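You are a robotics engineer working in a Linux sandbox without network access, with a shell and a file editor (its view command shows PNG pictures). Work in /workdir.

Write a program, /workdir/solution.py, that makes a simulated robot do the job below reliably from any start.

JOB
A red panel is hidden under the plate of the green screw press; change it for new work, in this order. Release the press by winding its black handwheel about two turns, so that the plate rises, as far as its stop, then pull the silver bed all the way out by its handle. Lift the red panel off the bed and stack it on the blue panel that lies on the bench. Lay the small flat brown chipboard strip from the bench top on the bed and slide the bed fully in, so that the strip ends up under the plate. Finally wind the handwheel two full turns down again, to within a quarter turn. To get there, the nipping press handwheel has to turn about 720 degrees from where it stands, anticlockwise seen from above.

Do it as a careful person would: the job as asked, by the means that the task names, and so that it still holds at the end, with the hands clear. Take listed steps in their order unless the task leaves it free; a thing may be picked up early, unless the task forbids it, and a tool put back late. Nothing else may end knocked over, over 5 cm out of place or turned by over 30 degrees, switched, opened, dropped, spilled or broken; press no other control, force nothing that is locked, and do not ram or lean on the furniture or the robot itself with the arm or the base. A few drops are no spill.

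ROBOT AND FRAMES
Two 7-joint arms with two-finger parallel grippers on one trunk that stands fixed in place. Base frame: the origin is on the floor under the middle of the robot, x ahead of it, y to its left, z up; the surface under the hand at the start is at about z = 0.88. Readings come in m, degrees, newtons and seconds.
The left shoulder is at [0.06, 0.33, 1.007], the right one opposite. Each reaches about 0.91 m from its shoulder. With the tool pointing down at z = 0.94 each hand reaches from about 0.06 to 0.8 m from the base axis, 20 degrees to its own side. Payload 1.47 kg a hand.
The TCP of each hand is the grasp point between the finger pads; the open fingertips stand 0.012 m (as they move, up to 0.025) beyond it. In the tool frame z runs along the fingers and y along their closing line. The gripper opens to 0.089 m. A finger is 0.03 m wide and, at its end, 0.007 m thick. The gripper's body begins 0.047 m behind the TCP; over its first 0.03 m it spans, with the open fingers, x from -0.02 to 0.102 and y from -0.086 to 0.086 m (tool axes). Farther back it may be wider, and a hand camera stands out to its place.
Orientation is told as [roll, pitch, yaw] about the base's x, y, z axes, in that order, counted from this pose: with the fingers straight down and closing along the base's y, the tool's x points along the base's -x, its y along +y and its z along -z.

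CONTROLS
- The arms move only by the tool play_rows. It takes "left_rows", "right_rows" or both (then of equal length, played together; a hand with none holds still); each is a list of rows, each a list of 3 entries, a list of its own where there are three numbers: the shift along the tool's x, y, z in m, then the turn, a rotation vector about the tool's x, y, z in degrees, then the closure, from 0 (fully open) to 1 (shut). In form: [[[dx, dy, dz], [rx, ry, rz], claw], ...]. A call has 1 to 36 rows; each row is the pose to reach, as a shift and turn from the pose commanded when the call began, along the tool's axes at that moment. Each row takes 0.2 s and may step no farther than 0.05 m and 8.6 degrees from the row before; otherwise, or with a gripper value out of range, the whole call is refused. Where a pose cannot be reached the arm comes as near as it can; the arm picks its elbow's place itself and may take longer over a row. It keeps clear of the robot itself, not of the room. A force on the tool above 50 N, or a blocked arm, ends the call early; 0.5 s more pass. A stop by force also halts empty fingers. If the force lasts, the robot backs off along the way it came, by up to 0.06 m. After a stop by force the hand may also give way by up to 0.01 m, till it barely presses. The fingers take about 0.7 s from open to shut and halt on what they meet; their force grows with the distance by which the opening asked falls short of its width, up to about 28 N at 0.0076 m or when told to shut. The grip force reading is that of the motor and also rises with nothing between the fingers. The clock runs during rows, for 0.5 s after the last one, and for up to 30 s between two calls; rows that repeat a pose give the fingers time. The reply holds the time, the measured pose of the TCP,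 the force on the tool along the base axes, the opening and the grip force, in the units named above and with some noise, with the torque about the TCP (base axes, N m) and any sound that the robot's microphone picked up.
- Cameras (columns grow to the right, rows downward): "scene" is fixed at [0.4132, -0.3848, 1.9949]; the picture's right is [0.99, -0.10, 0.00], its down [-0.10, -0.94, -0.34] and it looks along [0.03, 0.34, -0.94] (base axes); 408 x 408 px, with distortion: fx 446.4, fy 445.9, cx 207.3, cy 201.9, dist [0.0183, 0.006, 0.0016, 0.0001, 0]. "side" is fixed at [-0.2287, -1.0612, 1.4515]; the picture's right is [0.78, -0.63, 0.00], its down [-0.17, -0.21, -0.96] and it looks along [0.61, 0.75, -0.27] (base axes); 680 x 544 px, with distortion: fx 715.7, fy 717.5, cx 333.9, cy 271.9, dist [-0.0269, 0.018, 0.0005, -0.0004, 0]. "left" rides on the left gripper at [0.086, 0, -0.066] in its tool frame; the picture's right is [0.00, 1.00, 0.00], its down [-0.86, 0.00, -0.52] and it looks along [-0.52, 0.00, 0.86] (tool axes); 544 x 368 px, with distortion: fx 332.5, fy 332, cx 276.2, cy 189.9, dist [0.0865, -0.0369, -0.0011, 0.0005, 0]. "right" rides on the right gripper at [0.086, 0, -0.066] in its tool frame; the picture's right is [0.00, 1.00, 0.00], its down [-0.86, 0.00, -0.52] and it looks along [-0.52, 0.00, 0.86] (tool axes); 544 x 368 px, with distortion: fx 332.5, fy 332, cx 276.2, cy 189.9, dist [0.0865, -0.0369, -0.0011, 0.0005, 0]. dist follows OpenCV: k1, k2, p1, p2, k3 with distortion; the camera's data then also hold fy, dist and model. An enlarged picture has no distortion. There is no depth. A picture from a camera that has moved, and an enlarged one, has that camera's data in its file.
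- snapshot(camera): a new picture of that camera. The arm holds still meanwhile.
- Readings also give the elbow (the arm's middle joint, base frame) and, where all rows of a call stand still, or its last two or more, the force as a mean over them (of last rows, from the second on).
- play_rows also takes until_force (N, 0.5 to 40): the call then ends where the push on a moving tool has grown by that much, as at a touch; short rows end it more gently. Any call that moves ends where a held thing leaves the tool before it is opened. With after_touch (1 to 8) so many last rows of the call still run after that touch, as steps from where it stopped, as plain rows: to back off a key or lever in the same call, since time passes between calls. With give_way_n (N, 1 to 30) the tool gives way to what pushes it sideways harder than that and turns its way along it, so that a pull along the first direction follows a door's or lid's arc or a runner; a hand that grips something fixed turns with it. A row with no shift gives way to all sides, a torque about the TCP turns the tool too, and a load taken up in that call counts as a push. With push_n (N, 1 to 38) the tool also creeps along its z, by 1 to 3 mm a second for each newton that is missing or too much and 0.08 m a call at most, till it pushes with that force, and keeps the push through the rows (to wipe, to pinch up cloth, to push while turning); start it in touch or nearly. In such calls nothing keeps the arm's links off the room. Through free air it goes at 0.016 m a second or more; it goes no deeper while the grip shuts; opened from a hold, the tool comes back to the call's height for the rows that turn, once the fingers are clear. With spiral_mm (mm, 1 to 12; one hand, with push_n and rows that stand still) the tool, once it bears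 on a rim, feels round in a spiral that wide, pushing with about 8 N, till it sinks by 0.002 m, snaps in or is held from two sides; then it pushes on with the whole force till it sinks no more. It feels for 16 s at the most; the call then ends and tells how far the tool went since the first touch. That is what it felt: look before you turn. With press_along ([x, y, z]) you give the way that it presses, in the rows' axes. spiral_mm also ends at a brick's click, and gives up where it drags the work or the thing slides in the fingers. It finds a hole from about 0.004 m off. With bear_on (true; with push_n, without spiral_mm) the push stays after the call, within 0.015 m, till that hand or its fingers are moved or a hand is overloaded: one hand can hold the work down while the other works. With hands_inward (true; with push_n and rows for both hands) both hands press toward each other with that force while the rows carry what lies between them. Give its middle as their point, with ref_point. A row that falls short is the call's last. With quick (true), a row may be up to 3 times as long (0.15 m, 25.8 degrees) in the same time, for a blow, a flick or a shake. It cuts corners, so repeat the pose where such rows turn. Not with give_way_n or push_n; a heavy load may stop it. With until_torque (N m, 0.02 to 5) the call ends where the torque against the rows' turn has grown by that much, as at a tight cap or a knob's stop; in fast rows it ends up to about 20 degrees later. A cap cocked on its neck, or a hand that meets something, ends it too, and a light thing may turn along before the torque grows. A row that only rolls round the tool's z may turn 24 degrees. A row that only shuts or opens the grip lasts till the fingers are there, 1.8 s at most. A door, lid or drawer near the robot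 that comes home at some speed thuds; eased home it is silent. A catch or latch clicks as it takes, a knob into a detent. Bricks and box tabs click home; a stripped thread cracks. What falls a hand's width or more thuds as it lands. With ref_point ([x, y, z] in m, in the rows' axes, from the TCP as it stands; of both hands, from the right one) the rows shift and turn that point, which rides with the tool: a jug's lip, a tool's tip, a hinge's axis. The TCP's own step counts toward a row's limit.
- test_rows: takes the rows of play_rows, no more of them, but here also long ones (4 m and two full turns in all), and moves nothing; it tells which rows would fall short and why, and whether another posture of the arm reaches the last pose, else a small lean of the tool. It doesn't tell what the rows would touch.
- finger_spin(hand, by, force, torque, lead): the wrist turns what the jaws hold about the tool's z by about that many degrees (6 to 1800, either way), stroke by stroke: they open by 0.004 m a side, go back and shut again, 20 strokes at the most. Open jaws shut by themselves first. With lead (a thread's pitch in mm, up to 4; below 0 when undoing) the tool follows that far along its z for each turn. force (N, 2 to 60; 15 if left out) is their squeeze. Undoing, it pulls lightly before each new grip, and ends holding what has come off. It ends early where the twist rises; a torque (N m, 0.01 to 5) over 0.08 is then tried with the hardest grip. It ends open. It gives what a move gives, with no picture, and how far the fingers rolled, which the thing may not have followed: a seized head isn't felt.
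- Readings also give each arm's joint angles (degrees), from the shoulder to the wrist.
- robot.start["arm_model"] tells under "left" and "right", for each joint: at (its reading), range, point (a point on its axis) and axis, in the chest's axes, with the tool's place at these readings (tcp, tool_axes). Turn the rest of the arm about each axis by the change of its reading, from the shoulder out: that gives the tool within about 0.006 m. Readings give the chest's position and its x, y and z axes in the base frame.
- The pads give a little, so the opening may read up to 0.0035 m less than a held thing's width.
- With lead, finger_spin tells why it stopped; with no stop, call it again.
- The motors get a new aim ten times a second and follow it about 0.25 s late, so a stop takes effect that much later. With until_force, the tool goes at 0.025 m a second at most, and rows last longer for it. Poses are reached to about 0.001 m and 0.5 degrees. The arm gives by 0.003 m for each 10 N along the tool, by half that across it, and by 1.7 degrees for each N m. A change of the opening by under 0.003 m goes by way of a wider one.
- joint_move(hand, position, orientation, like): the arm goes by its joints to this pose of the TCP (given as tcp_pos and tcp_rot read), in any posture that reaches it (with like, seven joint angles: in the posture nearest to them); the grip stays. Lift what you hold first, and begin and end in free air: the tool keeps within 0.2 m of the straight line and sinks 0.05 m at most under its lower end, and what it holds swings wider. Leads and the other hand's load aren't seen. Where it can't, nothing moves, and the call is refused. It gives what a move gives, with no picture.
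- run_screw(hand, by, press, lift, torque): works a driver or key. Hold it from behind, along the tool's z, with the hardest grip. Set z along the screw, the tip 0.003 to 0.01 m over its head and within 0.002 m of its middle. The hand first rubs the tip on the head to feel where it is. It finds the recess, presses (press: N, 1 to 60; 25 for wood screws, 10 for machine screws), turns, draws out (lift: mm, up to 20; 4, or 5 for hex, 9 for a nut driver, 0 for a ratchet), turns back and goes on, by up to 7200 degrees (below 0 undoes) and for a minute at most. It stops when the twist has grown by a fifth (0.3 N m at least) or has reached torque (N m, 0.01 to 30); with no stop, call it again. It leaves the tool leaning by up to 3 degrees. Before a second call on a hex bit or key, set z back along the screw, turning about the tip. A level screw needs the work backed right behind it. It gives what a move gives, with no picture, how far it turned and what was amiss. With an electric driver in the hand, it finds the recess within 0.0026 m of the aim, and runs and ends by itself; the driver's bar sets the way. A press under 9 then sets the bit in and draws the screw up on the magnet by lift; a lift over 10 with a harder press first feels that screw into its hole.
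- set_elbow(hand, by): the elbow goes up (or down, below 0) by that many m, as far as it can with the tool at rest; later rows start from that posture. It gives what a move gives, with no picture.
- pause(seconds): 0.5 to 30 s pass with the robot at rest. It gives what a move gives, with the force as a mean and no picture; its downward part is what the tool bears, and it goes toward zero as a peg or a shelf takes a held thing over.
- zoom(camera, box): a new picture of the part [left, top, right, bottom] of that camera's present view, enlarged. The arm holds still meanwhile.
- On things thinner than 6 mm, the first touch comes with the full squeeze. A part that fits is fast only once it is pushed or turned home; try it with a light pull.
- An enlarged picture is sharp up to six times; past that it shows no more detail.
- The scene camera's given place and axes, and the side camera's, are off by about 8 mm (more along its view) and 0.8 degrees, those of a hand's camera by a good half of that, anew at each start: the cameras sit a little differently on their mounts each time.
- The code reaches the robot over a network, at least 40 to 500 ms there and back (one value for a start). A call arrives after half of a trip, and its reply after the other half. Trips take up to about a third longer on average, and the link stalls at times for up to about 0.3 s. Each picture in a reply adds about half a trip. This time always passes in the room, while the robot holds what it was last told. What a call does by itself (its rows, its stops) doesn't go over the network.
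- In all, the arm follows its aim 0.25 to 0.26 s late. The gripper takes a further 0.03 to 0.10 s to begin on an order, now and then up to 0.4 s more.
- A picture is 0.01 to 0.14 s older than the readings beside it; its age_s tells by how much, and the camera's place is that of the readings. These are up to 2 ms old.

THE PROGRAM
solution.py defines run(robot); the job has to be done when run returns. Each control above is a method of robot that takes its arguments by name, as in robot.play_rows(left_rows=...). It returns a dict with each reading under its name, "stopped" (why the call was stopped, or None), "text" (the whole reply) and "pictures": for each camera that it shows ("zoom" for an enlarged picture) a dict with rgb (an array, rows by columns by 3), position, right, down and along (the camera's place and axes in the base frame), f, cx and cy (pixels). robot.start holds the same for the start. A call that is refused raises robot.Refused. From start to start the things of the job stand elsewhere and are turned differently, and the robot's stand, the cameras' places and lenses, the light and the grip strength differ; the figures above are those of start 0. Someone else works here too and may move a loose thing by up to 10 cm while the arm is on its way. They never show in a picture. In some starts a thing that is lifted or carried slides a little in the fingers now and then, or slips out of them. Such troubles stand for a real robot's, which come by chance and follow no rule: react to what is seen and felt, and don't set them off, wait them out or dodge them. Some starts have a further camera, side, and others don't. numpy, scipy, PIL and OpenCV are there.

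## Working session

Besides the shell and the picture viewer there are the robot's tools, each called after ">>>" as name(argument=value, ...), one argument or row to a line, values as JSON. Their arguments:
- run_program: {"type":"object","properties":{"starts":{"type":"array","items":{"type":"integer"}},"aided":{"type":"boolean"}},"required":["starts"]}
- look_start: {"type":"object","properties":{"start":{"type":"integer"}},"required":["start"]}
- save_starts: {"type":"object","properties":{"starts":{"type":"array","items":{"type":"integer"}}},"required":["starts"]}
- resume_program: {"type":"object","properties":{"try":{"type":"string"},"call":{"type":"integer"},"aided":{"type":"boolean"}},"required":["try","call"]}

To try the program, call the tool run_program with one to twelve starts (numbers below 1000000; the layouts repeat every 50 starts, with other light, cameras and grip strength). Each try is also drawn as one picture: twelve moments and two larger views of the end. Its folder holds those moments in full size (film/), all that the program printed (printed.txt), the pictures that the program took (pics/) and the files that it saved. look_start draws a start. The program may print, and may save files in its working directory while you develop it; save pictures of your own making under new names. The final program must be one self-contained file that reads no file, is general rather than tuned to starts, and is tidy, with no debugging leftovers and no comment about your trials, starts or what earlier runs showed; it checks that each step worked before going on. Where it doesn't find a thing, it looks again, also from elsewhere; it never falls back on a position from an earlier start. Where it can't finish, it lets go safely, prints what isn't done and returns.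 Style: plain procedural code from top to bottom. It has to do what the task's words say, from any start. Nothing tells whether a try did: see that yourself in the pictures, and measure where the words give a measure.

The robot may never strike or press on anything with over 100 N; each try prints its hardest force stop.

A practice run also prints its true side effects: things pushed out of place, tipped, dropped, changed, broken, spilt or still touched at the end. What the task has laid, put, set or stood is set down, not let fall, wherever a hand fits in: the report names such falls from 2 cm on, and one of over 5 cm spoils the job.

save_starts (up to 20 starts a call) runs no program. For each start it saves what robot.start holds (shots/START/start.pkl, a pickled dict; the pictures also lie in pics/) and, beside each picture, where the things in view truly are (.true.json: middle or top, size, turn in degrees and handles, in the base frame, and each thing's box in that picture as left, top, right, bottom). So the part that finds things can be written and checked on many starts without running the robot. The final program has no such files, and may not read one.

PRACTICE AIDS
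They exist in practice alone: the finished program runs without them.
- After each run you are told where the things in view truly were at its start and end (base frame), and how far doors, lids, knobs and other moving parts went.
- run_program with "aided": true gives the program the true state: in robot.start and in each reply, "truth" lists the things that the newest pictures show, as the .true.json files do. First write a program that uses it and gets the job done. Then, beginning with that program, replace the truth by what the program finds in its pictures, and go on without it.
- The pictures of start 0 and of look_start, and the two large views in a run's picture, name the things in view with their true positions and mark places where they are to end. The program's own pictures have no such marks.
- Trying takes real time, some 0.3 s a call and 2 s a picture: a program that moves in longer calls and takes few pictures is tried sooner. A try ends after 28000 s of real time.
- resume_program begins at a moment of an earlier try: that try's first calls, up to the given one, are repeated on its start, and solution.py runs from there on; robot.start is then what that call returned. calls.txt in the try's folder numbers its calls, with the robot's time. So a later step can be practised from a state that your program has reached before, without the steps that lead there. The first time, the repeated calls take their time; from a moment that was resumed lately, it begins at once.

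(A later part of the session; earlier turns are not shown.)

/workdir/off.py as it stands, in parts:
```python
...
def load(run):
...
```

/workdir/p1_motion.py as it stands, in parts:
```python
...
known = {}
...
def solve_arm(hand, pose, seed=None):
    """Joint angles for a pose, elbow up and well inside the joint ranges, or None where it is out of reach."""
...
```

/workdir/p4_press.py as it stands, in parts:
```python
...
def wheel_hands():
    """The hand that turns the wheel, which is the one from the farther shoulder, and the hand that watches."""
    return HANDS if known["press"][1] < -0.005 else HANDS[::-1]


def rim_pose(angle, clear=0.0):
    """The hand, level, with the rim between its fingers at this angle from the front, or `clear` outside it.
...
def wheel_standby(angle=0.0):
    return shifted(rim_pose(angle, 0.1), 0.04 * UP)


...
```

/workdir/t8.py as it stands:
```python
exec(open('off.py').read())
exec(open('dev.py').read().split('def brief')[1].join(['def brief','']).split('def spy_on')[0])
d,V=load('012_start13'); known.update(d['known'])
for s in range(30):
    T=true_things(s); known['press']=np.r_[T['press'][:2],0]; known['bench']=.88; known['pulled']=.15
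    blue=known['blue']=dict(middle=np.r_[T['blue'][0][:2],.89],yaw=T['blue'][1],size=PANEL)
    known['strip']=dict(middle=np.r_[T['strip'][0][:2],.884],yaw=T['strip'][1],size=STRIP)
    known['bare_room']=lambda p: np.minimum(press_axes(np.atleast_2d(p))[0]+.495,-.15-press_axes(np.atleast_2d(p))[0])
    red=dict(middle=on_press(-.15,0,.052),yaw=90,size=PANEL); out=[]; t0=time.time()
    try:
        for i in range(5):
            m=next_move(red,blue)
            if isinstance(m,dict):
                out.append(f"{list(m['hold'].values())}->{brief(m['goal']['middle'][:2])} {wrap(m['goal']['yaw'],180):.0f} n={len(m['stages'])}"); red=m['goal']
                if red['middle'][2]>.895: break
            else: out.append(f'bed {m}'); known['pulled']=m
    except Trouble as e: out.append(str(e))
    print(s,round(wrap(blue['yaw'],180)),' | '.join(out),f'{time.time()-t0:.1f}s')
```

>>> run_program(
  starts=[0,8,10],
  aided=true,
)

```text
start 0: the program ran to its end; ended at 534 s after 206 calls; force stops 1, the hardest at 50 N; side effects: none; picture: runs/016_start0/film.png
truly, at the start (base frame, m): nipping press handwheel middle [0.783, 0.02, 1.146], turned to 719.6 degrees (shut 0.0, open 1080.0); nipping press bed middle [0.757, 0.02, 0.917], slid to 0.0 (shut 0.0, open 0.15); paper-faced lid panel middle [0.795, 0.02, 0.927], turned -90.0 degrees; paper-faced lid panel middle [0.372, -0.268, 0.885], turned -29.0 degrees; chipboard offcut middle [0.561, 0.107, 0.882], turned 32.0 degrees
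truly, at the end (base frame, m): nipping press handwheel middle [0.783, 0.02, 1.146], turned to 719.7 degrees (shut 0.0, open 1080.0); nipping press bed middle [0.757, 0.02, 0.917], slid to 0.0 (shut 0.0, open 0.15); paper-faced lid panel middle [0.37, -0.267, 0.895], turned -44.0 degrees; paper-faced lid panel middle [0.372, -0.268, 0.885], turned -29.0 degrees; chipboard offcut middle [0.796, 0.02, 0.925], turned 0.0 degrees; foil press switch middle [0.733, 0.385, 1.108], turned to -8.0 degrees (shut -8.0, open 8.0); foil press dial middle [0.728, 0.462, 1.108], turned to -60.0 degrees (shut -60.0, open 60.0); foil press lever middle [0.83, 0.333, 1.26], turned to -0.0 degrees (shut 0.0, open 60.0); sanding block middle [0.67, -0.42, 0.895], turned 0.0 degrees; hot foil head middle [0.795, 0.424, 1.008], slid to -0.0 (shut 0.0, open 0.04)
truly, parts that move: nipping press handwheel turns from 0 (shut) to 1080 (open) degrees: 719.6 at the start, -0 to 719.7 on the way, 719.7 at the end; nipping press bed slides from 0 (shut) to 150 (open) mm: 0 at the start, 0 to 150 on the way, 0 at the end; foil press switch turns from -8 (shut) to 8 (open) degrees: -8 at the start, -8 to -8 on the way, -8 at the end; foil press dial turns from -60 (shut) to 60 (open) degrees: -60 at the start, -60 to -60 on the way, -60 at the end; foil press lever turns from 0 (shut) to 60 (open) degrees: -0 at the start, -0 to -0 on the way, -0 at the end; hot foil head slides from 0 (shut) to 40 (open) mm: -0 at the start, -0 to -0 on the way, -0 at the end; panels drawer slides from 0 (shut) to 340 (open) mm: 0 at the start, 0 to 0 on the way, 0 at the end; nipping press platen slides from 0 (shut) to 27 (open) mm: 18 at the start, 0 to 18 on the way, 18 at the end
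The job is done.

start 8: the program ran to its end; ended at 565 s after 206 calls; force stops 1, the hardest at 50 N; side effects: none; picture: runs/016_start8/film.png
truly, at the start (base frame, m): nipping press handwheel middle [0.733, 0.02, 1.146], turned to 719.6 degrees (shut 0.0, open 1080.0); nipping press bed middle [0.707, 0.02, 0.917], slid to 0.0 (shut 0.0, open 0.15); paper-faced lid panel middle [0.407, -0.358, 0.885], turned 136.0 degrees; chipboard offcut middle [0.567, 0.075, 0.882], turned 24.0 degrees; nipping press bed plate top [0.745, 0.02, 0.922], turned -90.0 degrees; foil press dial middle [0.678, 0.462, 1.108], turned to -60.0 degrees (shut -60.0, open 60.0)
truly, at the end (base frame, m): nipping press handwheel middle [0.733, 0.019, 1.146], turned to 715.9 degrees (shut 0.0, open 1080.0); nipping press bed middle [0.707, 0.02, 0.917], slid to -0.0 (shut 0.0, open 0.15); paper-faced lid panel middle [0.409, -0.361, 0.895], turned -43.0 degrees; paper-faced lid panel middle [0.407, -0.358, 0.885], turned 136.0 degrees; chipboard offcut middle [0.745, 0.02, 0.925], turned 0.0 degrees; foil press switch middle [0.683, 0.385, 1.108], turned to -8.0 degrees (shut -8.0, open 8.0); foil press dial middle [0.678, 0.462, 1.108], turned to -60.0 degrees (shut -60.0, open 60.0); foil press lever middle [0.78, 0.333, 1.26], turned to -0.0 degrees (shut 0.0, open 60.0); sanding block middle [0.62, -0.42, 0.895], turned 0.0 degrees; hot foil head middle [0.745, 0.424, 1.008], slid to -0.0 (shut 0.0, open 0.04); paste brush middle [0.68, -0.335, 0.888], turned 0.0 degrees; paper-faced lid panel middle [0.679, 0.24, 0.885], turned 0.0 degrees; foil press bed middle [0.707, 0.43, 0.917], slid to 0.0 (shut 0.0, open 0.15); empty tape core middle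 [0.595, -0.53, 0.889], turned -90.0 degrees
truly, parts that move: nipping press handwheel turns from 0 (shut) to 1080 (open) degrees: 719.6 at the start, -0 to 719.6 on the way, 715.9 at the end; nipping press bed slides from 0 (shut) to 150 (open) mm: 0 at the start, 0 to 150 on the way, -0 at the end; foil press dial turns from -60 (shut) to 60 (open) degrees: -60 at the start, -60 to -60 on the way, -60 at the end; foil press switch turns from -8 (shut) to 8 (open) degrees: -8 at the start, -8 to -8 on the way, -8 at the end; foil press lever turns from 0 (shut) to 60 (open) degrees: -0 at the start, -0 to -0 on the way, -0 at the end; hot foil head slides from 0 (shut) to 40 (open) mm: -0 at the start, -0 to -0 on the way, -0 at the end; foil press bed slides from 0 (shut) to 150 (open) mm: 0 at the start, 0 to 0 on the way, 0 at the end; nipping press platen slides from 0 (shut) to 27 (open) mm: 18 at the start, 0 to 18 on the way, 17.9 at the end
The job is done.

start 10: the program ran to its end; ended at 2168 s after 761 calls; force stops 0; side effects: none; picture: runs/016_start10/film.png
truly, at the start (base frame, m): nipping press handwheel middle [0.782, -0.13, 1.146], turned to 719.6 degrees (shut 0.0, open 1080.0); nipping press bed middle [0.757, -0.13, 0.917], slid to 0.0 (shut 0.0, open 0.15); paper-faced lid panel middle [0.795, -0.13, 0.927], turned -90.0 degrees; paper-faced lid panel middle [0.53, -0.326, 0.885], turned -144.0 degrees; chipboard offcut middle [0.349, 0.221, 0.882], turned -123.0 degrees; nipping press bed plate top [0.795, -0.13, 0.922], turned -90.0 degrees
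truly, at the end (base frame, m): nipping press handwheel middle [0.782, -0.13, 1.146], turned to 0.0 degrees (shut 0.0, open 1080.0); nipping press bed middle [0.607, -0.13, 0.917], slid to 0.15 (shut 0.0, open 0.15); paper-faced lid panel middle [0.529, -0.33, 0.895], turned 35.0 degrees; paper-faced lid panel middle [0.531, -0.328, 0.885], turned -144.0 degrees; chipboard offcut middle [0.349, 0.221, 0.882], turned -123.0 degrees; nipping press bed plate top [0.645, -0.13, 0.922], turned -90.0 degrees; foil press dial middle [0.728, 0.312, 1.108], turned to -60.0 degrees (shut -60.0, open 60.0); foil press switch middle [0.733, 0.235, 1.108], turned to -8.0 degrees (shut -8.0, open 8.0); foil press lever middle [0.83, 0.183, 1.26], turned to -0.0 degrees (shut 0.0, open 60.0); hot foil head middle [0.795, 0.274, 1.008], slid to -0.0 (shut 0.0, open 0.04); jelly glue cube middle [0.66, 0.465, 0.896], turned -90.0 degrees
truly, parts that move: nipping press handwheel turns from 0 (shut) to 1080 (open) degrees: 719.6 at the start, -0 to 719.6 on the way, 0 at the end; nipping press bed slides from 0 (shut) to 150 (open) mm: 0 at the start, 0 to 150 on the way, 150 at the end; foil press dial turns from -60 (shut) to 60 (open) degrees: -60 at the start, -60 to -60 on the way, -60 at the end; foil press switch turns from -8 (shut) to 8 (open) degrees: -8 at the start, -8 to -8 on the way, -8 at the end; foil press lever turns from 0 (shut) to 60 (open) degrees: -0 at the start, -0 to -0 on the way, -0 at the end; hot foil head slides from 0 (shut) to 40 (open) mm: -0 at the start, -0 to -0 on the way, -0 at the end; nipping press platen slides from 0 (shut) to 27 (open) mm: 18 at the start, 0 to 18 on the way, 0 at the end; foil press bed slides from 0 (shut) to 150 (open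) mm: 0 at the start, 0 to 0 on the way, 0 at the end
Setback while trying to stack the red panel on the blue one: the red panel does not come to lie on the blue one
Setback while trying to stack the red panel on the blue one: the red panel does not come to lie on the blue one
Setback while trying to stack the red panel on the blue one: the red panel does not come to lie on the blue one
Setback while trying to stack the red panel on the blue one: the red panel does not come to lie on the blue one
Not done: stack the red panel on the blue one; lay the strip on the bed; slide the bed in; wind the handwheel two turns down
```

```bash
cd /workdir && for s in 0 8; do echo == $s; grep -B2 -A3 -E "^    > .*(50|limit|blocked)" runs/016_start$s/log.txt | cut -c1-300; grep -E "^    > " runs/016_start$s/log.txt | cut -c1-90 | sed 's/[0-9]\+/N/g' | sort | uniq -c; done; echo == 10; grep -E "##" runs/016_start10/log.txt | cut -c1-260 | head -40
```

```text
== 0
190 t=501.9 close_press>wind>take_rim   | r n=13 p=[0.7167,-0.0456,1.1421] F=[-0.7,0.0,2.8] w=0.018 g=16.7 q=[-97,-33,110,95,-128,16,71]
191 t=503.4 close_press>wind   | r n=7 p=[0.6874,0.0108,1.142] F=[-0.6,3.0,2.6] w=0.0174 g=16.4 q=[-88,-39,105,96,-100,18,50]
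    > stopped in row 5 (right hand): the force on the tool passed its limit at 50 N (the readings are from after the stop); the commanded pose is now the measured one
192 t=505.4 close_press>wind   | r n=3 p=[0.6407,0.0044,1.141] F=[0.6,0.8,-0.5] w=0.0445 g=0.1 q=[-74,-34,97,106,-102,22,50]
193 t=506.5 close_press>wind>settle pause {'seconds': 0.5}
194 t=None close_press>wind>read_wheel>look snapshot {'camera': 'left'}
      1     > heard: thud
      2     > stopped in row N (left hand): the force on the tool changed by as much as was asked
      4     > stopped in row N (left hand): the force on the tool changed by as much as was asked;
      2     > stopped in row N (right hand): the force on the tool changed by as much as was aske
      2     > stopped in row N (right hand): the force on the tool changed by as much as was asked
      1     > stopped in row N (right hand): the force on the tool passed its limit at N N (the r
      1     > stopped in row N (right hand): the held thing left the tool; the commanded pose is n
== 8
178 t=497.3 close_press>wind>take_rim   | r n=13 p=[0.6671,-0.0466,1.1422] F=[-2.2,-0.9,-0.2] w=0.0179 g=23.0 q=[-80,-28,98,106,-127,19,68]
179 t=499.1 close_press>wind   | r n=7 p=[0.6418,0.0058,1.1421] F=[-0.7,3.5,0.0] w=0.0175 g=22.4 q=[-74,-35,96,105,-102,20,52]
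    > stopped in row 5 (right hand): the force on the tool passed its limit at 50 N (the readings are from after the stop); the commanded pose is now the measured one
180 t=500.7 close_press>wind   | r n=3 p=[0.5938,-0.0069,1.1414] F=[0.1,-0.5,0.1] w=0.0448 g=0.1 q=[-58,-33,85,115,-103,24,51]
181 t=502.0 close_press>wind>settle pause {'seconds': 0.5}
182 t=None close_press>wind>read_wheel>look snapshot {'camera': 'left'}
      2     > stopped in row N (left hand): the force on the tool changed by as much as was asked
      5     > stopped in row N (left hand): the force on the tool changed by as much as was asked;
      2     > stopped in row N (right hand): the force on the tool changed by as much as was aske
      3     > stopped in row N (right hand): the force on the tool changed by as much as was asked
      1     > stopped in row N (right hand): the force on the tool passed its limit at N N (the r
      1     > stopped in row N (right hand): the held thing left the tool; the commanded pose is n
== 10
  ## calibrate 4.0s -> 486
  ## find_press 4.4s -> [0.7955,-0.1311,-0.1793]
  ## seek 9.1s -> {red=None blue={middle=[0.5293,-0.3265,0.8893] yaw=36.204 clear=0.999 share=1.000} strip={middle=[0.3495,0.2213,0.8833] yaw=-33.523 clear=0.989 share=0.708}}
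  ## seek 9.6s -> {red=None blue={middle=[0.5294,-0.3265,0.8893] yaw=36.195 clear=0.999 share=1.000} strip={middle=[0.3491,0.2212,0.8833] yaw=-33.291 clear=0.975 share=0.729}}
  ## find_bed 0.4s -> -0.000
  ## find_bed 0.3s -> 0.150
  ## seek 8.6s -> {red={middle=[0.645,-0.1302,0.9313] yaw=-89.998 clear=0.996 share=0.657} blue={middle=[0.5293,-0.3265,0.8893] yaw=36.168 clear=0.999 share=1.000} strip={middle=[0.3493,0.2212,0.8833] yaw=-33.164 clear=0.998 share=0.792}}
  ## next_move 1.7s -> {hold={span=0.160 left=20 right=20} goal={middle=[0.4562,0.0949,0.8893] yaw=135 clear=0.996 share=0.657}}
  ## find_again 0.3s -> {middle=[0.6444,-0.1308,0.9313] yaw=89.990 clear=1.000 share=0.918}
  ## carry_panel 0.8s -> True
  ## seek 6.6s -> {red={middle=[0.4585,0.0926,0.8893] yaw=-45.620 clear=1.000 share=1.000} blue={middle=[0.5293,-0.3263,0.8893] yaw=36.174 clear=0.999 share=1.000} strip={middle=[0.3493,0.221,0.8833] yaw=-33.349 clear=0.994 share=0.812}}
  ## next_move 1.4s -> {hold={span=0.110 left=20 right=20} goal={middle=[0.5293,-0.3263,0.8993] yaw=36.174 clear=0.999 share=1.000}}
  ## find_again 0.3s -> {middle=[0.458,0.0925,0.8893] yaw=-45.530 clear=1.000 share=0.896}
  ## carry_panel 0.9s -> True
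  ## seek 8.5s -> {red={middle=[0.5295,-0.3343,0.8893] yaw=35.105 clear=1.000 share=1.000} blue=None strip={middle=[0.349,0.2208,0.8833] yaw=-32.977 clear=0.999 share=0.792}}
  ## next_move 1.1s -> {hold={span=0.110 left=20 right=20} goal={middle=[0.5293,-0.3263,0.8993] yaw=36.174 clear=0.999 share=1.000}}
  ## find_again 0.3s -> None
  ## carry_panel 0.4s -> False
  ## seek 46.2s -> {red={middle=[0.5301,-0.3317,0.8993] yaw=35.190 clear=1.000 share=1.000} blue=None strip={middle=[0.3494,0.2212,0.8833] yaw=-32.911 clear=0.994 share=1.000}}
  ## next_move 1.0s -> {hold={span=0.110 left=20 right=20} goal={middle=[0.5293,-0.3263,0.8993] yaw=36.174 clear=0.999 share=1.000}}
  ## find_again 0.3s -> {middle=[0.5311,-0.3317,0.8993] yaw=35.037 clear=1.000 share=0.896}
  ## carry_panel 0.5s -> True
  ## seek 8.8s -> {red={middle=[0.5316,-0.3346,0.8893] yaw=35.386 clear=1.000 share=1.000} blue=None strip={middle=[0.3487,0.2216,0.8833] yaw=-32.357 clear=0.987 share=0.771}}
  ## next_move 0.9s -> {hold={span=0.110 left=20 right=20} goal={middle=[0.5293,-0.3263,0.8993] yaw=36.174 clear=0.999 share=1.000}}
  ## find_again 0.3s -> None
  ## carry_panel 0.4s -> False
  ## seek 44.5s -> {red={middle=[0.5318,-0.3317,0.8993] yaw=35.425 clear=1.000 share=1.000} blue=None strip={middle=[0.3494,0.2212,0.8833] yaw=-32.966 clear=0.991 share=1.000}}
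  ## next_move 1.0s -> {hold={span=0.110 left=20 right=20} goal={middle=[0.5293,-0.3263,0.8993] yaw=36.174 clear=0.999 share=1.000}}
  ## find_again 0.3s -> {middle=[0.532,-0.332,0.8993] yaw=35.398 clear=1.000 share=0.888}
  ## carry_panel 0.5s -> True
  ## seek 8.0s -> {red={middle=[0.5284,-0.3342,0.8893] yaw=34.991 clear=1.000 share=1.000} blue=None strip={middle=[0.3494,0.2211,0.8833] yaw=-33.319 clear=0.994 share=0.792}}
  ## next_move 1.0s -> {hold={span=0.110 left=20 right=20} goal={middle=[0.5293,-0.3263,0.8993] yaw=36.174 clear=0.999 share=1.000}}
  ## find_again 0.3s -> None
  ## carry_panel 0.3s -> False
  ## seek 40.9s -> {red={middle=[0.5293,-0.3316,0.8993] yaw=35.040 clear=1.000 share=1.000} blue=None strip={middle=[0.3494,0.2212,0.8833] yaw=-32.942 clear=0.993 share=1.000}}
  ## next_move 0.9s -> {hold={span=0.110 left=20 right=20} goal={middle=[0.5293,-0.3263,0.8993] yaw=36.174 clear=0.999 share=1.000}}
  ## find_again 0.2s -> {middle=[0.5299,-0.3318,0.8993] yaw=34.990 clear=1.000 share=0.881}
  ## carry_panel 0.4s -> True
  ## seek 8.1s -> {red={middle=[0.5285,-0.3339,0.8893] yaw=34.949 clear=1.000 share=1.000} blue=None strip={middle=[0.3491,0.2211,0.8833] yaw=-32.643 clear=0.988 share=0.771}}
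  ## next_move 1.0s -> {hold={span=0.110 left=20 right=20} goal={middle=[0.5293,-0.3263,0.8993] yaw=36.174 clear=0.999 share=1.000}}
```

View /workdir/runs/016_start0/film.png

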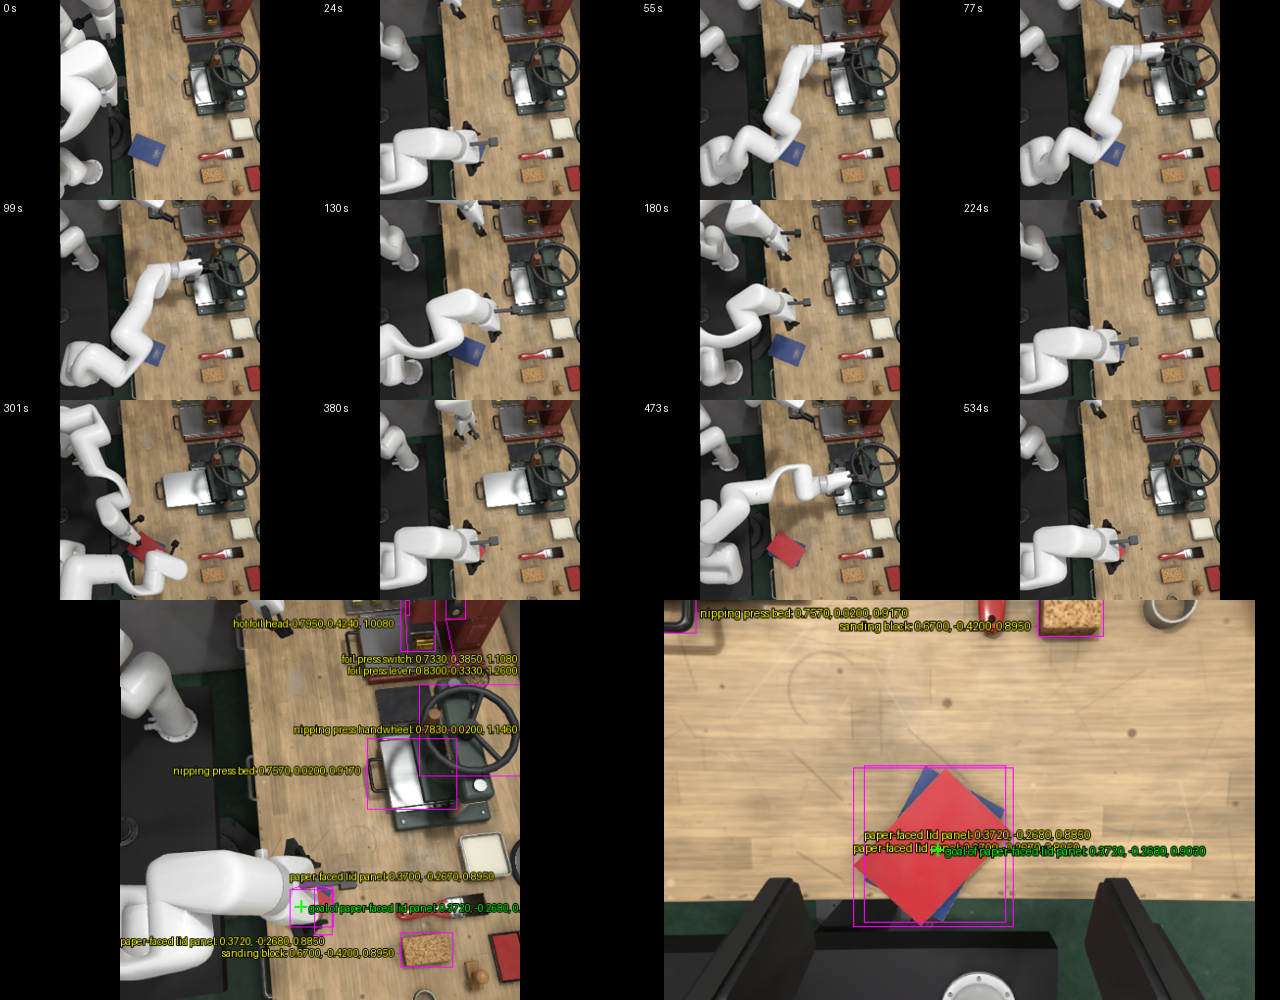

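```bash
cd /workdir && grep -B3 -A1 -E "thud|held thing" runs/016_start0/log.txt runs/016_start8/log.txt -h | cut -c1-280; echo; grep -E "wind" runs/016_start0/log.txt | grep -v snapshot | grep -E "\| r" | sed -E 's/ +/ /g; s/ w=.* q=/ q=/' | cut -c1-170
```

```text
158 t=428.1 push_bed_in>slide_bed>set_opening   | r n=1 p=[0.4542,0.0187,0.9303] F=[2.45,0.21,-0.19] w=0.0096 g=28.4 q=[22,7,22,117,-15,48,-36]
159 t=430.7 push_bed_in>slide_bed   | r n=10 p=[0.5889,0.0186,0.9303] F=[-4.4,-0.4,1.1] w=0.0096 g=28.1 q=[20,27,18,89,-18,56,-44]
160 t=433.6 push_bed_in>slide_bed  {'until_force': 14} | r n=11 p=[0.6039,0.0189,0.9302] F=[-0.4,0.6,-0.6] w=0.0096 g=27.4 q=[20,30,17,86,-19,56,-45]
    > heard: thud
    > stopped in row 11 (right hand): the force on the tool changed by as much as was asked; the commanded pose now lies on the row's line, as far along as the tool got
--
    true wheel 81.7 known before 719.0
170 t=457.2 close_press>wind>take_rim   | r n=13 p=[0.7181,-0.0468,1.142] F=[-0.5,-0.3,2.4] w=0.0179 g=17.0 q=[-98,-32,111,95,-129,16,71]
171 t=458.6 close_press>wind   | r n=7 p=[0.6974,-0.0132,1.1422] F=[5.5,2.0,3.6] w=0.0176 g=16.3 q=[-90,-37,105,96,-107,17,56]
    > stopped in row 4 (right hand): the held thing left the tool; the commanded pose is now the measured one
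172 t=461.1 close_press>wind   | r n=3 p=[0.647,-0.0323,1.1418] F=[0.3,-0.7,0.4] w=0.0443 g=0.0 q=[-73,-31,95,109,-113,22,57]
--
    true wheel 275.5 known before 362.0
32 t=85.2 open_press>wind>take_rim   | r n=13 p=[0.6691,0.0843,1.1419] F=[-1.0,-0.1,-0.2] w=0.0175 g=19.1 q=[-83,-57,95,91,-52,15,20]
33 t=87.4 open_press>wind   | r n=7 p=[0.6461,-0.0104,1.1422] F=[-1.7,0.2,0.3] w=0.0175 g=16.3 q=[-81,-78,69,111,-54,-23,37]
    > stopped in row 7 (right hand): the held thing left the tool; the commanded pose is now the measured one
34 t=90.0 open_press>wind   | r n=3 p=[0.5964,-0.0248,1.1399] F=[-0.5,-0.4,-0.4] w=0.0456 g=0.1 q=[-73,-81,65,123,-54,-26,36]

11 t=23.9 wind>rest | l n=5 p=[0.4192,0.2987,1.219] F=[0.6,-0.1,1.0] q=[6,-37,0,116,-3,75,6]
12 t=28.0 open_press>wind | l n=13 p=[0.5443,0.1787,1.3293] F=[0.0,0.1,0.2] q=[-12,5,61,112,-113,57,30]
14 t=31.8 open_press>wind>take_rim | r n=8 p=[0.7158,0.0853,1.1421] F=[-1.1,-1.8,3.4] q=[9,42,52,80,-130,70,17]
15 t=33.8 open_press>wind | r n=7 p=[0.7142,-0.0406,1.142] F=[2.5,5.3,1.7] q=[-18,22,55,103,-136,46,35]
17 t=39.2 open_press>wind>take_rim | r n=13 p=[0.7143,0.0859,1.1419] F=[0.4,0.2,2.0] q=[9,42,52,81,-129,70,18]
18 t=41.2 open_press>wind | r n=7 p=[0.7151,-0.0413,1.1419] F=[4.7,6.8,3.6] q=[-19,23,56,103,-136,47,34]
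20 t=47.0 open_press>wind>take_rim | r n=13 p=[0.7155,0.0852,1.1422] F=[-0.7,-0.5,3.3] q=[8,42,53,81,-130,70,17]
21 t=49.1 open_press>wind | r n=7 p=[0.7152,-0.041,1.142] F=[3.1,4.9,0.8] q=[-20,23,57,103,-137,48,34]
23 t=54.5 open_press>wind>take_rim | r n=13 p=[0.716,0.0856,1.1421] F=[-0.2,0.6,1.4] q=[8,42,53,80,-130,71,17]
24 t=56.5 open_press>wind | r n=7 p=[0.7148,-0.0411,1.1421] F=[3.8,5.7,2.2] q=[-20,24,59,103,-137,48,33]
26 t=61.7 open_press>wind>take_rim | r n=10 p=[0.6917,0.0137,1.1421] F=[-0.5,0.4,2.0] q=[-10,28,60,100,-130,61,27]
27 t=63.1 open_press>wind | r n=4 p=[0.7157,-0.0369,1.142] F=[12.3,13.2,1.3] q=[-21,25,59,103,-137,47,33]
29 t=69.1 open_press>wind>take_rim | r n=13 p=[0.7154,0.0844,1.1424] F=[0.8,-0.2,3.1] q=[7,43,54,81,-131,71,16]
30 t=71.2 open_press>wind | r n=7 p=[0.7144,-0.0404,1.1419] F=[0.8,5.0,3.7] q=[-21,25,60,103,-137,49,33]
32 t=77.2 open_press>wind>take_rim | r n=13 p=[0.7136,0.0846,1.1419] F=[0.9,1.2,2.9] q=[6,43,56,81,-132,72,16]
33 t=79.2 open_press>wind | r n=7 p=[0.7139,-0.0395,1.1422] F=[2.7,6.3,1.2] q=[-22,25,61,103,-137,49,33]
35 t=84.8 open_press>wind>take_rim | r n=13 p=[0.7158,0.0862,1.1422] F=[-0.9,-0.8,3.7] q=[7,43,55,81,-131,71,16]
36 t=86.9 open_press>wind | r n=7 p=[0.7166,-0.0428,1.142] F=[1.3,4.8,1.7] q=[-22,25,61,103,-138,49,33]
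38 t=92.5 open_press>wind>take_rim | r n=13 p=[0.7164,0.0861,1.1422] F=[0.3,0.9,2.8] q=[6,44,57,81,-132,72,16]
39 t=94.6 open_press>wind | r n=7 p=[0.7155,-0.0412,1.1421] F=[3.4,5.8,0.3] q=[-22,25,61,103,-137,49,32]
41 t=99.4 open_press>wind>take_rim | r n=10 p=[0.6921,0.0133,1.1423] F=[-0.5,-0.7,3.0] q=[-12,29,61,101,-131,62,26]
42 t=100.4 open_press>wind | r n=2 p=[0.7029,-0.0173,1.1418] F=[11.5,10.5,3.1] q=[-19,26,62,103,-134,54,30]
43 t=102.7 open_press>wind>feel_for_stop {'until_force': 14} | r n=8 p=[0.7114,-0.0325,1.1419] F=[2.0,13.9,3.6] q=[-22,25,61,103,-137,49,32]
45 t=108.7 open_press>wind>take_rim | r n=13 p=[0.7157,0.0852,1.142] F=[0.5,0.8,2.8] q=[6,44,56,81,-132,72,16]
46 t=109.9 open_press>wind>feel_for_stop {'until_force': 14} | r n=18 p=[0.7154,0.0848,1.142] F=[0.2,-0.1,3.2] q=[6,44,56,81,-132,72,16]
48 t=112.6 open_press>wind | r n=8 p=[0.5921,0.0191,1.1821] F=[0.3,-0.6,-0.3] q=[-22,6,71,113,-114,57,30]
50 t=116.5 wind>rest | l n=14 p=[0.4196,0.3012,1.2207] F=[0.0,0.1,-0.8] q=[3,-36,1,116,0,75,4]
164 t=441.9 wind>rest | l n=12 p=[0.4217,0.2989,1.2185] F=[0.5,0.1,0.5] q=[0,-36,4,115,1,75,3]
165 t=446.0 close_press>wind | l n=13 p=[0.546,0.1787,1.3297] F=[0.0,-0.3,0.5] q=[-58,-23,90,110,-98,31,37]
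167 t=449.7 close_press>wind>take_rim | r n=8 p=[0.7187,-0.0458,1.142] F=[0.6,-0.3,1.9] q=[-98,-32,112,95,-128,16,69]
168 t=451.8 close_press>wind | r n=7 p=[0.7204,0.0805,1.1419] F=[1.7,-3.9,2.6] q=[-101,-46,119,77,-74,26,27]
170 t=457.2 close_press>wind>take_rim | r n=13 p=[0.7181,-0.0468,1.142] F=[-0.5,-0.3,2.4] q=[-98,-32,111,95,-129,16,71]
171 t=458.6 close_press>wind | r n=7 p=[0.6974,-0.0132,1.1422] F=[5.5,2.0,3.6] q=[-90,-37,105,96,-107,17,56]
172 t=461.1 close_press>wind | r n=3 p=[0.647,-0.0323,1.1418] F=[0.3,-0.7,0.4] q=[-73,-31,95,109,-113,22,57]
175 t=465.6 close_press>wind>take_rim | r n=6 p=[0.7163,-0.0434,1.1421] F=[-1.5,-0.6,-0.2] q=[-97,-33,110,95,-128,16,71]
176 t=467.6 close_press>wind | r n=7 p=[0.7203,0.0798,1.142] F=[2.6,-5.1,0.5] q=[-101,-47,118,77,-72,26,26]
178 t=473.2 close_press>wind>take_rim | r n=13 p=[0.7169,-0.0437,1.1419] F=[0.1,0.7,2.6] q=[-97,-33,110,94,-127,15,71]
179 t=475.2 close_press>wind | r n=7 p=[0.7201,0.0817,1.1421] F=[2.9,-4.8,1.1] q=[-101,-47,118,77,-72,26,25]
181 t=480.8 close_press>wind>take_rim | r n=13 p=[0.7164,-0.0436,1.1419] F=[-0.2,-0.2,2.5] q=[-97,-33,110,95,-128,16,72]
182 t=482.8 close_press>wind | r n=7 p=[0.72,0.0809,1.1422] F=[1.9,-4.1,1.7] q=[-101,-47,118,77,-72,26,26]
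184 t=487.4 close_press>wind>take_rim | r n=9 p=[0.6968,0.0493,1.1422] F=[0.0,0.8,1.6] q=[-92,-43,109,89,-85,20,38]
185 t=488.7 close_press>wind | r n=3 p=[0.7196,0.0807,1.1419] F=[2.6,-3.5,2.6] q=[-101,-47,117,77,-71,26,26]
187 t=494.3 close_press>wind>take_rim | r n=13 p=[0.716,-0.0421,1.1419] F=[1.2,2.0,3.4] q=[-96,-34,109,94,-127,15,71]
188 t=496.3 close_press>wind | r n=7 p=[0.7207,0.0819,1.1422] F=[2.4,-4.2,1.0] q=[-101,-47,118,77,-71,26,25]
190 t=501.9 close_press>wind>take_rim | r n=13 p=[0.7167,-0.0456,1.1421] F=[-0.7,0.0,2.8] q=[-97,-33,110,95,-128,16,71]
191 t=503.4 close_press>wind | r n=7 p=[0.6874,0.0108,1.142] F=[-0.6,3.0,2.6] q=[-88,-39,105,96,-100,18,50]
192 t=505.4 close_press>wind | r n=3 p=[0.6407,0.0044,1.141] F=[0.6,0.8,-0.5] q=[-74,-34,97,106,-102,22,50]
195 t=510.1 close_press>wind>take_rim | r n=7 p=[0.7162,-0.0461,1.1421] F=[-0.4,0.4,0.1] q=[-97,-33,109,95,-128,15,71]
196 t=512.1 close_press>wind | r n=7 p=[0.7191,0.0811,1.142] F=[2.4,-3.0,0.2] q=[-101,-47,118,77,-72,26,25]
198 t=517.1 close_press>wind>take_rim | r n=13 p=[0.7168,-0.0466,1.1419] F=[3.0,1.3,1.0] q=[-97,-32,111,95,-129,17,71]
199 t=519.1 close_press>wind | r n=7 p=[0.719,0.079,1.1419] F=[0.9,-3.1,-0.9] q=[-101,-46,118,78,-73,26,27]
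201 t=524.7 close_press>wind>take_rim | r n=13 p=[0.7157,-0.0462,1.1419] F=[-3.3,-1.3,-0.5] q=[-97,-32,111,95,-129,16,71]
202 t=526.8 close_press>wind | r n=7 p=[0.7117,0.0717,1.142] F=[2.4,-3.3,-0.1] q=[-98,-45,116,81,-76,25,29]
204 t=530.2 close_press>wind | r n=8 p=[0.5926,0.0213,1.1827] F=[-0.3,-0.1,0.6] q=[-58,-18,94,110,-101,36,36]
206 t=533.9 wind>rest | l n=14 p=[0.4216,0.301,1.2186] F=[0.7,-0.6,1.2] q=[1,-37,3,115,0,76,4]
```

```bash
cd /workdir && for s in 8 10; do echo == $s; grep -E "wind" runs/016_start$s/log.txt | grep -v snapshot | grep -v rest| grep -E "\| [rl]" | sed -E 's/ +/ /g; s/ w=[^|]* q=/ q=/g; s/ p=[^|]* q=/ q=/g; s/_press>wind//' | cut -c1-150 | awk 'NR<=8 || NR%8==0' ; done
cat > t12.py <<'E'
exec(open('off.py').read())
d,V=load('015_start13'); known.update(d['known'])
np.set_printoptions(precision=0)
for x,y in((.745,.07),(.745,.02),(.795,.07),(.795,.02),(.745,-.03),(.795,-.03),(.795,-.13),(.745,-.13)):
    known['press']=np.array([x,y,0]); h=wheel_hands()[0]
    print(x,y,h,*[solve_arm(h,p) for p in(wheel_standby(),rim_pose(-40),rim_pose(40))])
E
python3 t12.py
```

```text
== 8
12 t=28.6 open | l n=13 q=[40,-41,-16,135,12,4,-23] | r n=13 q=[-27,-13,72,118,-101,46,34]
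14 t=32.9 open>take_rim | r n=8 q=[3,39,61,91,-130,78,19]
15 t=35.1 open | r n=7 q=[-32,17,71,113,-134,50,37]
17 t=41.8 open>take_rim | r n=13 q=[-92,-39,119,87,-81,32,31]
18 t=44.0 open | r n=7 q=[-83,-22,106,107,-128,24,64]
20 t=50.9 open>take_rim | r n=13 q=[-90,-41,115,88,-78,29,30]
21 t=53.1 open | r n=7 q=[-81,-26,101,106,-128,21,67]
23 t=59.6 open>take_rim | r n=13 q=[-87,-45,109,88,-72,25,29]
34 t=90.0 open | r n=3 q=[-73,-81,65,123,-54,-26,36]
46 t=120.9 open>feel_for_stop {'until_force': 14} | r n=3 q=[-92,-90,61,111,-49,-39,44]
179 t=499.1 close | r n=7 q=[-74,-35,96,105,-102,20,52]
192 t=530.0 close>take_rim | r n=13 q=[-31,16,70,113,-133,51,37]
204 t=560.1 close | r n=8 q=[-25,-13,70,119,-102,46,34]
== 10
12 t=27.6 open | l n=13 q=[12,27,54,94,-118,74,20] | r n=13 q=[48,-42,-34,128,19,12,-42]
14 t=31.5 open>take_rim | l n=8 q=[4,33,46,88,-130,56,25]
15 t=34.1 open | l n=7 q=[34,61,44,42,-129,69,4]
17 t=39.7 open>take_rim | l n=13 q=[5,32,44,88,-129,55,26]
18 t=41.8 open | l n=7 q=[34,60,42,43,-128,69,5]
20 t=47.4 open>take_rim | l n=13 q=[6,32,43,88,-129,54,26]
21 t=49.6 open | l n=7 q=[35,60,40,42,-126,68,5]
23 t=55.1 open>take_rim | l n=13 q=[9,31,39,88,-128,53,27]
35 t=85.3 open>take_rim | l n=13 q=[15,29,30,87,-125,50,29]
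46 t=109.7 open | l n=8 q=[33,21,26,91,-109,66,22]
0.745 0.07 right [  60.    4.   -5.  112. -105.   61.   29.] [  56.   33.  -10.   78. -100.   55.   25.] [  45.   12.   -9.  105. -123.   42.   43.]
0.745 0.02 right [  55.   -4.   -4.  120. -108.   58.   31.] [  54.   26.   -9.   89. -105.   54.   30.] [  39.    7.   -8.  111. -129.   40.   48.]
0.795 0.07 right [  56.   10.   -6.  104. -107.   55.   30.] [ 52.  42. -10.  65. -97.  50.  21.] [  42.   20.  -11.   94. -123.   37.   44.]
0.795 0.02 right [  51.    3.   -5.  112. -111.   53.   32.] [  50.   33.  -10.   78. -103.   48.   28.] [  37.   15.  -10.  100. -130.   35.   49.]
0.745 -0.03 left [  56.   -2.   -4.  118. -108.   59.   31.] [  40.    8.   -8.  110. -128.   40.   47.] [  54.   27.   -9.   87. -104.   54.   29.]
0.795 -0.03 left [  52.    4.   -6.  111. -110.   53.   32.] [  38.   16.  -10.   99. -129.   35.   48.] [  50.   35.  -10.   75. -102.   49.   27.]
0.795 -0.13 left [  61.   19.   -8.   93. -102.   57.   26.] [  47.   27.  -11.   85. -115.   38.   37.] [ 53.  57.  -9.  40. -88.  53.   9.]
0.745 -0.13 left [  65.   13.   -7.  100. -101.   63.   26.] [  50.   19.  -10.   97. -116.   44.   38.] [ 58.  45.  -9.  60. -93.  57.  17.]
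```

```bash
cd /workdir && python3 t8.py; grep -E "##" runs/016_start0/log.txt | cut -c1-230;  grep -E "## (touch|find_again|seek)" runs/016_start8/log.txt | sed -E 's/red=.*strip=/strip=/' | cut -c1-200
```

```text
0 -29 [0.16, 20, 20]->[0.405,0.195] 45 n=27 | [0.11, 20, 20]->[0.372,-0.268] -29 n=35 4.4s
1 57 [0.16, 20, 20]->[0.411,-0.272] 57 n=32 1.0s
2 -3 [0.16, 20, 20]->[0.43,0.195] 45 n=27 | [0.11, 20, 20]->[0.505,-0.296] -3 n=38 3.2s
3 -65 [0.16, 20, 20]->[0.33,-0.23] -90 n=31 | bed 0.09 | [0.16, 20, 20]->[0.49,-0.169] -65 n=16 5.0s
4 49 [0.16, 20, 20]->[0.48,-0.18] 45 n=28 | [0.11, 20, 20]->[0.367,-0.096] 49 n=14 3.5s
5 -14 [0.16, 20, 20]->[0.405,0.145] 45 n=27 | bed 0.09 | [0.11, 20, 20]->[0.447,-0.107] -14 n=24 2.7s
6 -72 [0.16, 20, 20]->[0.307,-0.093] -72 n=25 0.5s
7 89 [0.16, 20, 20]->[0.412,-0.04] 89 n=26 0.6s
8 -44 [0.16, 20, 20]->[0.407,-0.358] -44 n=37 1.4s
9 -44 [0.16, 20, 20]->[0.43,-0.105] -45 n=27 | [0.11, 20, 20]->[0.371,0.107] -44 n=22 5.0s
10 36 [0.16, 20, 20]->[0.43,0.045] 45 n=27 | [0.11, 20, 20]->[0.53,-0.326] 36 n=30 4.1s
11 -90 [0.16, 20, 20]->[0.535,-0.241] -90 n=29 0.7s
12 1 [0.16, 20, 20]->[0.38,-0.205] -45 n=27 | [0.11, 20, 20]->[0.318,-0.435] 1 n=20 4.7s
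13 75 [0.16, 20, 20]->[0.38,-0.13] -90 n=26 | bed 0.05 | [0.16, 20, 20]->[0.509,0.046] 75 n=21 3.0s
14 -64 [0.16, 20, 20]->[0.35,-0.24] -64 n=34 1.6s
15 8 [0.16, 20, 20]->[0.355,-0.105] -45 n=27 | bed 0.09 | [0.11, 20, 20]->[0.364,0.078] 8 n=23 2.1s
16 77 [0.16, 20, 20]->[0.355,-0.105] -55 n=24 | bed 0.025 | [0.16, 20, 20]->[0.494,0.041] 77 n=25 2.7s
17 8 [0.16, 20, 20]->[0.455,-0.255] 45 n=27 | bed 0.09 | [0.11, 20, 20]->[0.402,-0.089] 8 n=20 1.7s
18 -4 [0.16, 20, 20]->[0.48,-0.13] -45 n=27 | bed 0.05 | [0.11, 20, 20]->[0.488,0.047] -4 n=21 1.3s
19 17 [0.16, 20, 20]->[0.355,0.145] 45 n=27 | [0.11, 20, 20]->[0.335,-0.088] 17 n=24 1.8s
20 19 [0.16, 20, 20]->[0.38,-0.155] -45 n=27 | bed 0.09 | [0.11, 20, 20]->[0.386,0.051] 19 n=29 2.1s
21 -25 [0.16, 20, 20]->[0.405,-0.18] 45 n=28 | [0.11, 20, 20]->[0.384,-0.369] -25 n=28 3.9s
22 -26 [0.16, 20, 20]->[0.455,0.195] -45 n=27 | bed 0.05 | [0.11, 20, 20]->[0.495,-0.194] -26 n=31 2.2s
23 -34 [0.16, 20, 20]->[0.36,-0.315] -34 n=33 0.9s
24 67 [0.16, 20, 20]->[0.464,-0.245] 67 n=27 0.5s
25 7 [0.16, 20, 20]->[0.43,0.195] 45 n=27 | [0.11, 20, 20]->[0.549,-0.171] 7 n=31 3.7s
26 -19 [0.16, 20, 20]->[0.355,-0.105] -45 n=27 | bed 0.025 | [0.11, 20, 20]->[0.476,0.03] -19 n=18 1.7s
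27 -87 [0.16, 20, 20]->[0.355,0.095] 55 n=24 | bed 0.012 | [0.16, 20, 20]->[0.508,-0.114] -87 n=23 2.7s
28 66 [0.16, 20, 20]->[0.33,0.12] -90 n=26 | bed 0.09 | [0.16, 20, 20]->[0.333,-0.161] 66 n=23 4.1s
29 77 [0.16, 20, 20]->[0.352,-0.28] 77 n=31 0.6s
  ## calibrate 4.1s -> 720
  ## find_press 4.5s -> [0.7953,0.0202,0.0476]
  ## seek 8.3s -> {red=None blue={middle=[0.3712,-0.268,0.89] yaw=-28.426 clear=0.948 share=1.000} strip={middle=[0.5608,0.1066,0.884] yaw=-58.484 clear=0.895 share=1.000}}
  ## seek 8.9s -> {red=None blue={middle=[0.3715,-0.2679,0.89] yaw=-28.778 clear=0.895 share=1.000} strip={middle=[0.5609,0.1067,0.884] yaw=-58.461 clear=0.887 share=1.000}}
  ## find_again 0.3s -> {middle=[0.5603,0.1073,0.884] yaw=-58.022 clear=0.999 share=1.000}
  ## touch_down 0.0s -> -0.001
  ## touch_down 0.0s -> 0.001
  ## seek 40.8s -> {red=None blue={middle=[0.3713,-0.2681,0.89] yaw=-28.496 clear=0.899 share=1.000} strip={middle=[0.4291,0.32,0.884] yaw=-58.040 clear=0.568 share=1.000}}
  ## find_bed 0.5s -> -0.000
  ## find_bed 0.3s -> 0.150
  ## seek 10.7s -> {red={middle=[0.6442,0.02,0.932] yaw=-89.999 clear=1.000 share=0.642} blue={middle=[0.3713,-0.2682,0.89] yaw=-28.482 clear=0.862 share=1.000} strip={middle=[0.4293,0.3201,0.884] yaw=-57.863 clear=0.500 share=1.0
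  ## next_move 64.8s -> {hold={span=0.160 left=20 right=20} goal={middle=[0.3713,-0.2682,0.9] yaw=-43.482 clear=0.862 share=1.000}}
  ## find_again 0.3s -> {middle=[0.6436,0.0194,0.932] yaw=89.998 clear=0.990 share=0.948}
  ## carry_panel 0.8s -> True
  ## seek 9.1s -> {red={middle=[0.3694,-0.2671,0.9] yaw=-43.573 clear=0.998 share=1.000} blue=None strip={middle=[0.4294,0.3199,0.884] yaw=-58.186 clear=0.532 share=0.875}}
  ## blue_showing 0.1s -> 0.026
  ## seek 44.8s -> {red={middle=[0.3696,-0.2673,0.9] yaw=-43.489 clear=0.999 share=1.000} blue={middle=[0.3707,-0.2684,0.89] yaw=-28.165 clear=0.746 share=0.410} strip={middle=[0.429,0.32,0.884] yaw=-57.915 clear=0.517 share=1.000
  ## find_again 0.3s -> {middle=[0.4288,0.32,0.884] yaw=-58.144 clear=0.524 share=1.000}
  ## touch_down 0.0s -> -0.001
  ## touch_down 0.0s -> 0.003
  ## seek 7.2s -> {red={middle=[0.3695,-0.2671,0.9] yaw=-43.491 clear=0.999 share=1.000} blue=None strip={middle=[0.6452,0.02,0.926] yaw=-89.996 clear=0.997 share=1.000}}
  ## find_bed 0.3s -> 0.149
  ## find_bed 0.3s -> -0.000
  ## seek 10.1s -> {strip={middle=[0.568,0.0744,0.8839] yaw=-65.237 clear=0.909 share=0.750}}
  ## seek 8.1s -> {strip={middle=[0.5676,0.0745,0.8839] yaw=-65.873 clear=0.943 share=0.750}}
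  ## find_again 0.3s -> {middle=[0.5674,0.0752,0.8839] yaw=-64.756 clear=0.557 share=0.604}
  ## touch_down 0.0s -> 0.000
  ## seek 8.7s -> {strip={middle=[0.5467,0.0728,0.8839] yaw=-67.045 clear=0.959 share=0.792}}
  ## find_again 0.3s -> {middle=[0.5462,0.0729,0.8839] yaw=-67.224 clear=0.823 share=0.812}
  ## touch_down 0.0s -> -0.001
  ## touch_down 0.0s -> 0.001
  ## seek 19.6s -> {strip={middle=[0.3815,0.3193,0.8839] yaw=-67.334 clear=0.638 share=1.000}}
  ## seek 9.5s -> {strip={middle=[0.3817,0.319,0.8839] yaw=-66.744 clear=0.539 share=1.000}}
  ## find_again 0.3s -> {middle=[0.594,0.0193,0.9319] yaw=89.926 clear=1.000 share=0.933}
  ## seek 10.2s -> {strip={middle=[0.3814,0.3189,0.8839] yaw=-66.842 clear=0.617 share=0.792}}
  ## seek 44.6s -> {strip={middle=[0.3812,0.3191,0.8839] yaw=-67.057 clear=0.573 share=1.000}}
  ## find_again 0.3s -> {middle=[0.3803,0.3192,0.8839] yaw=-67.112 clear=0.581 share=1.000}
  ## touch_down 0.0s -> -0.001
  ## touch_down 0.0s -> 0.003
  ## seek 7.9s -> {strip={middle=[0.5955,0.0203,0.9259] yaw=89.365 clear=0.979 share=1.000}}
```

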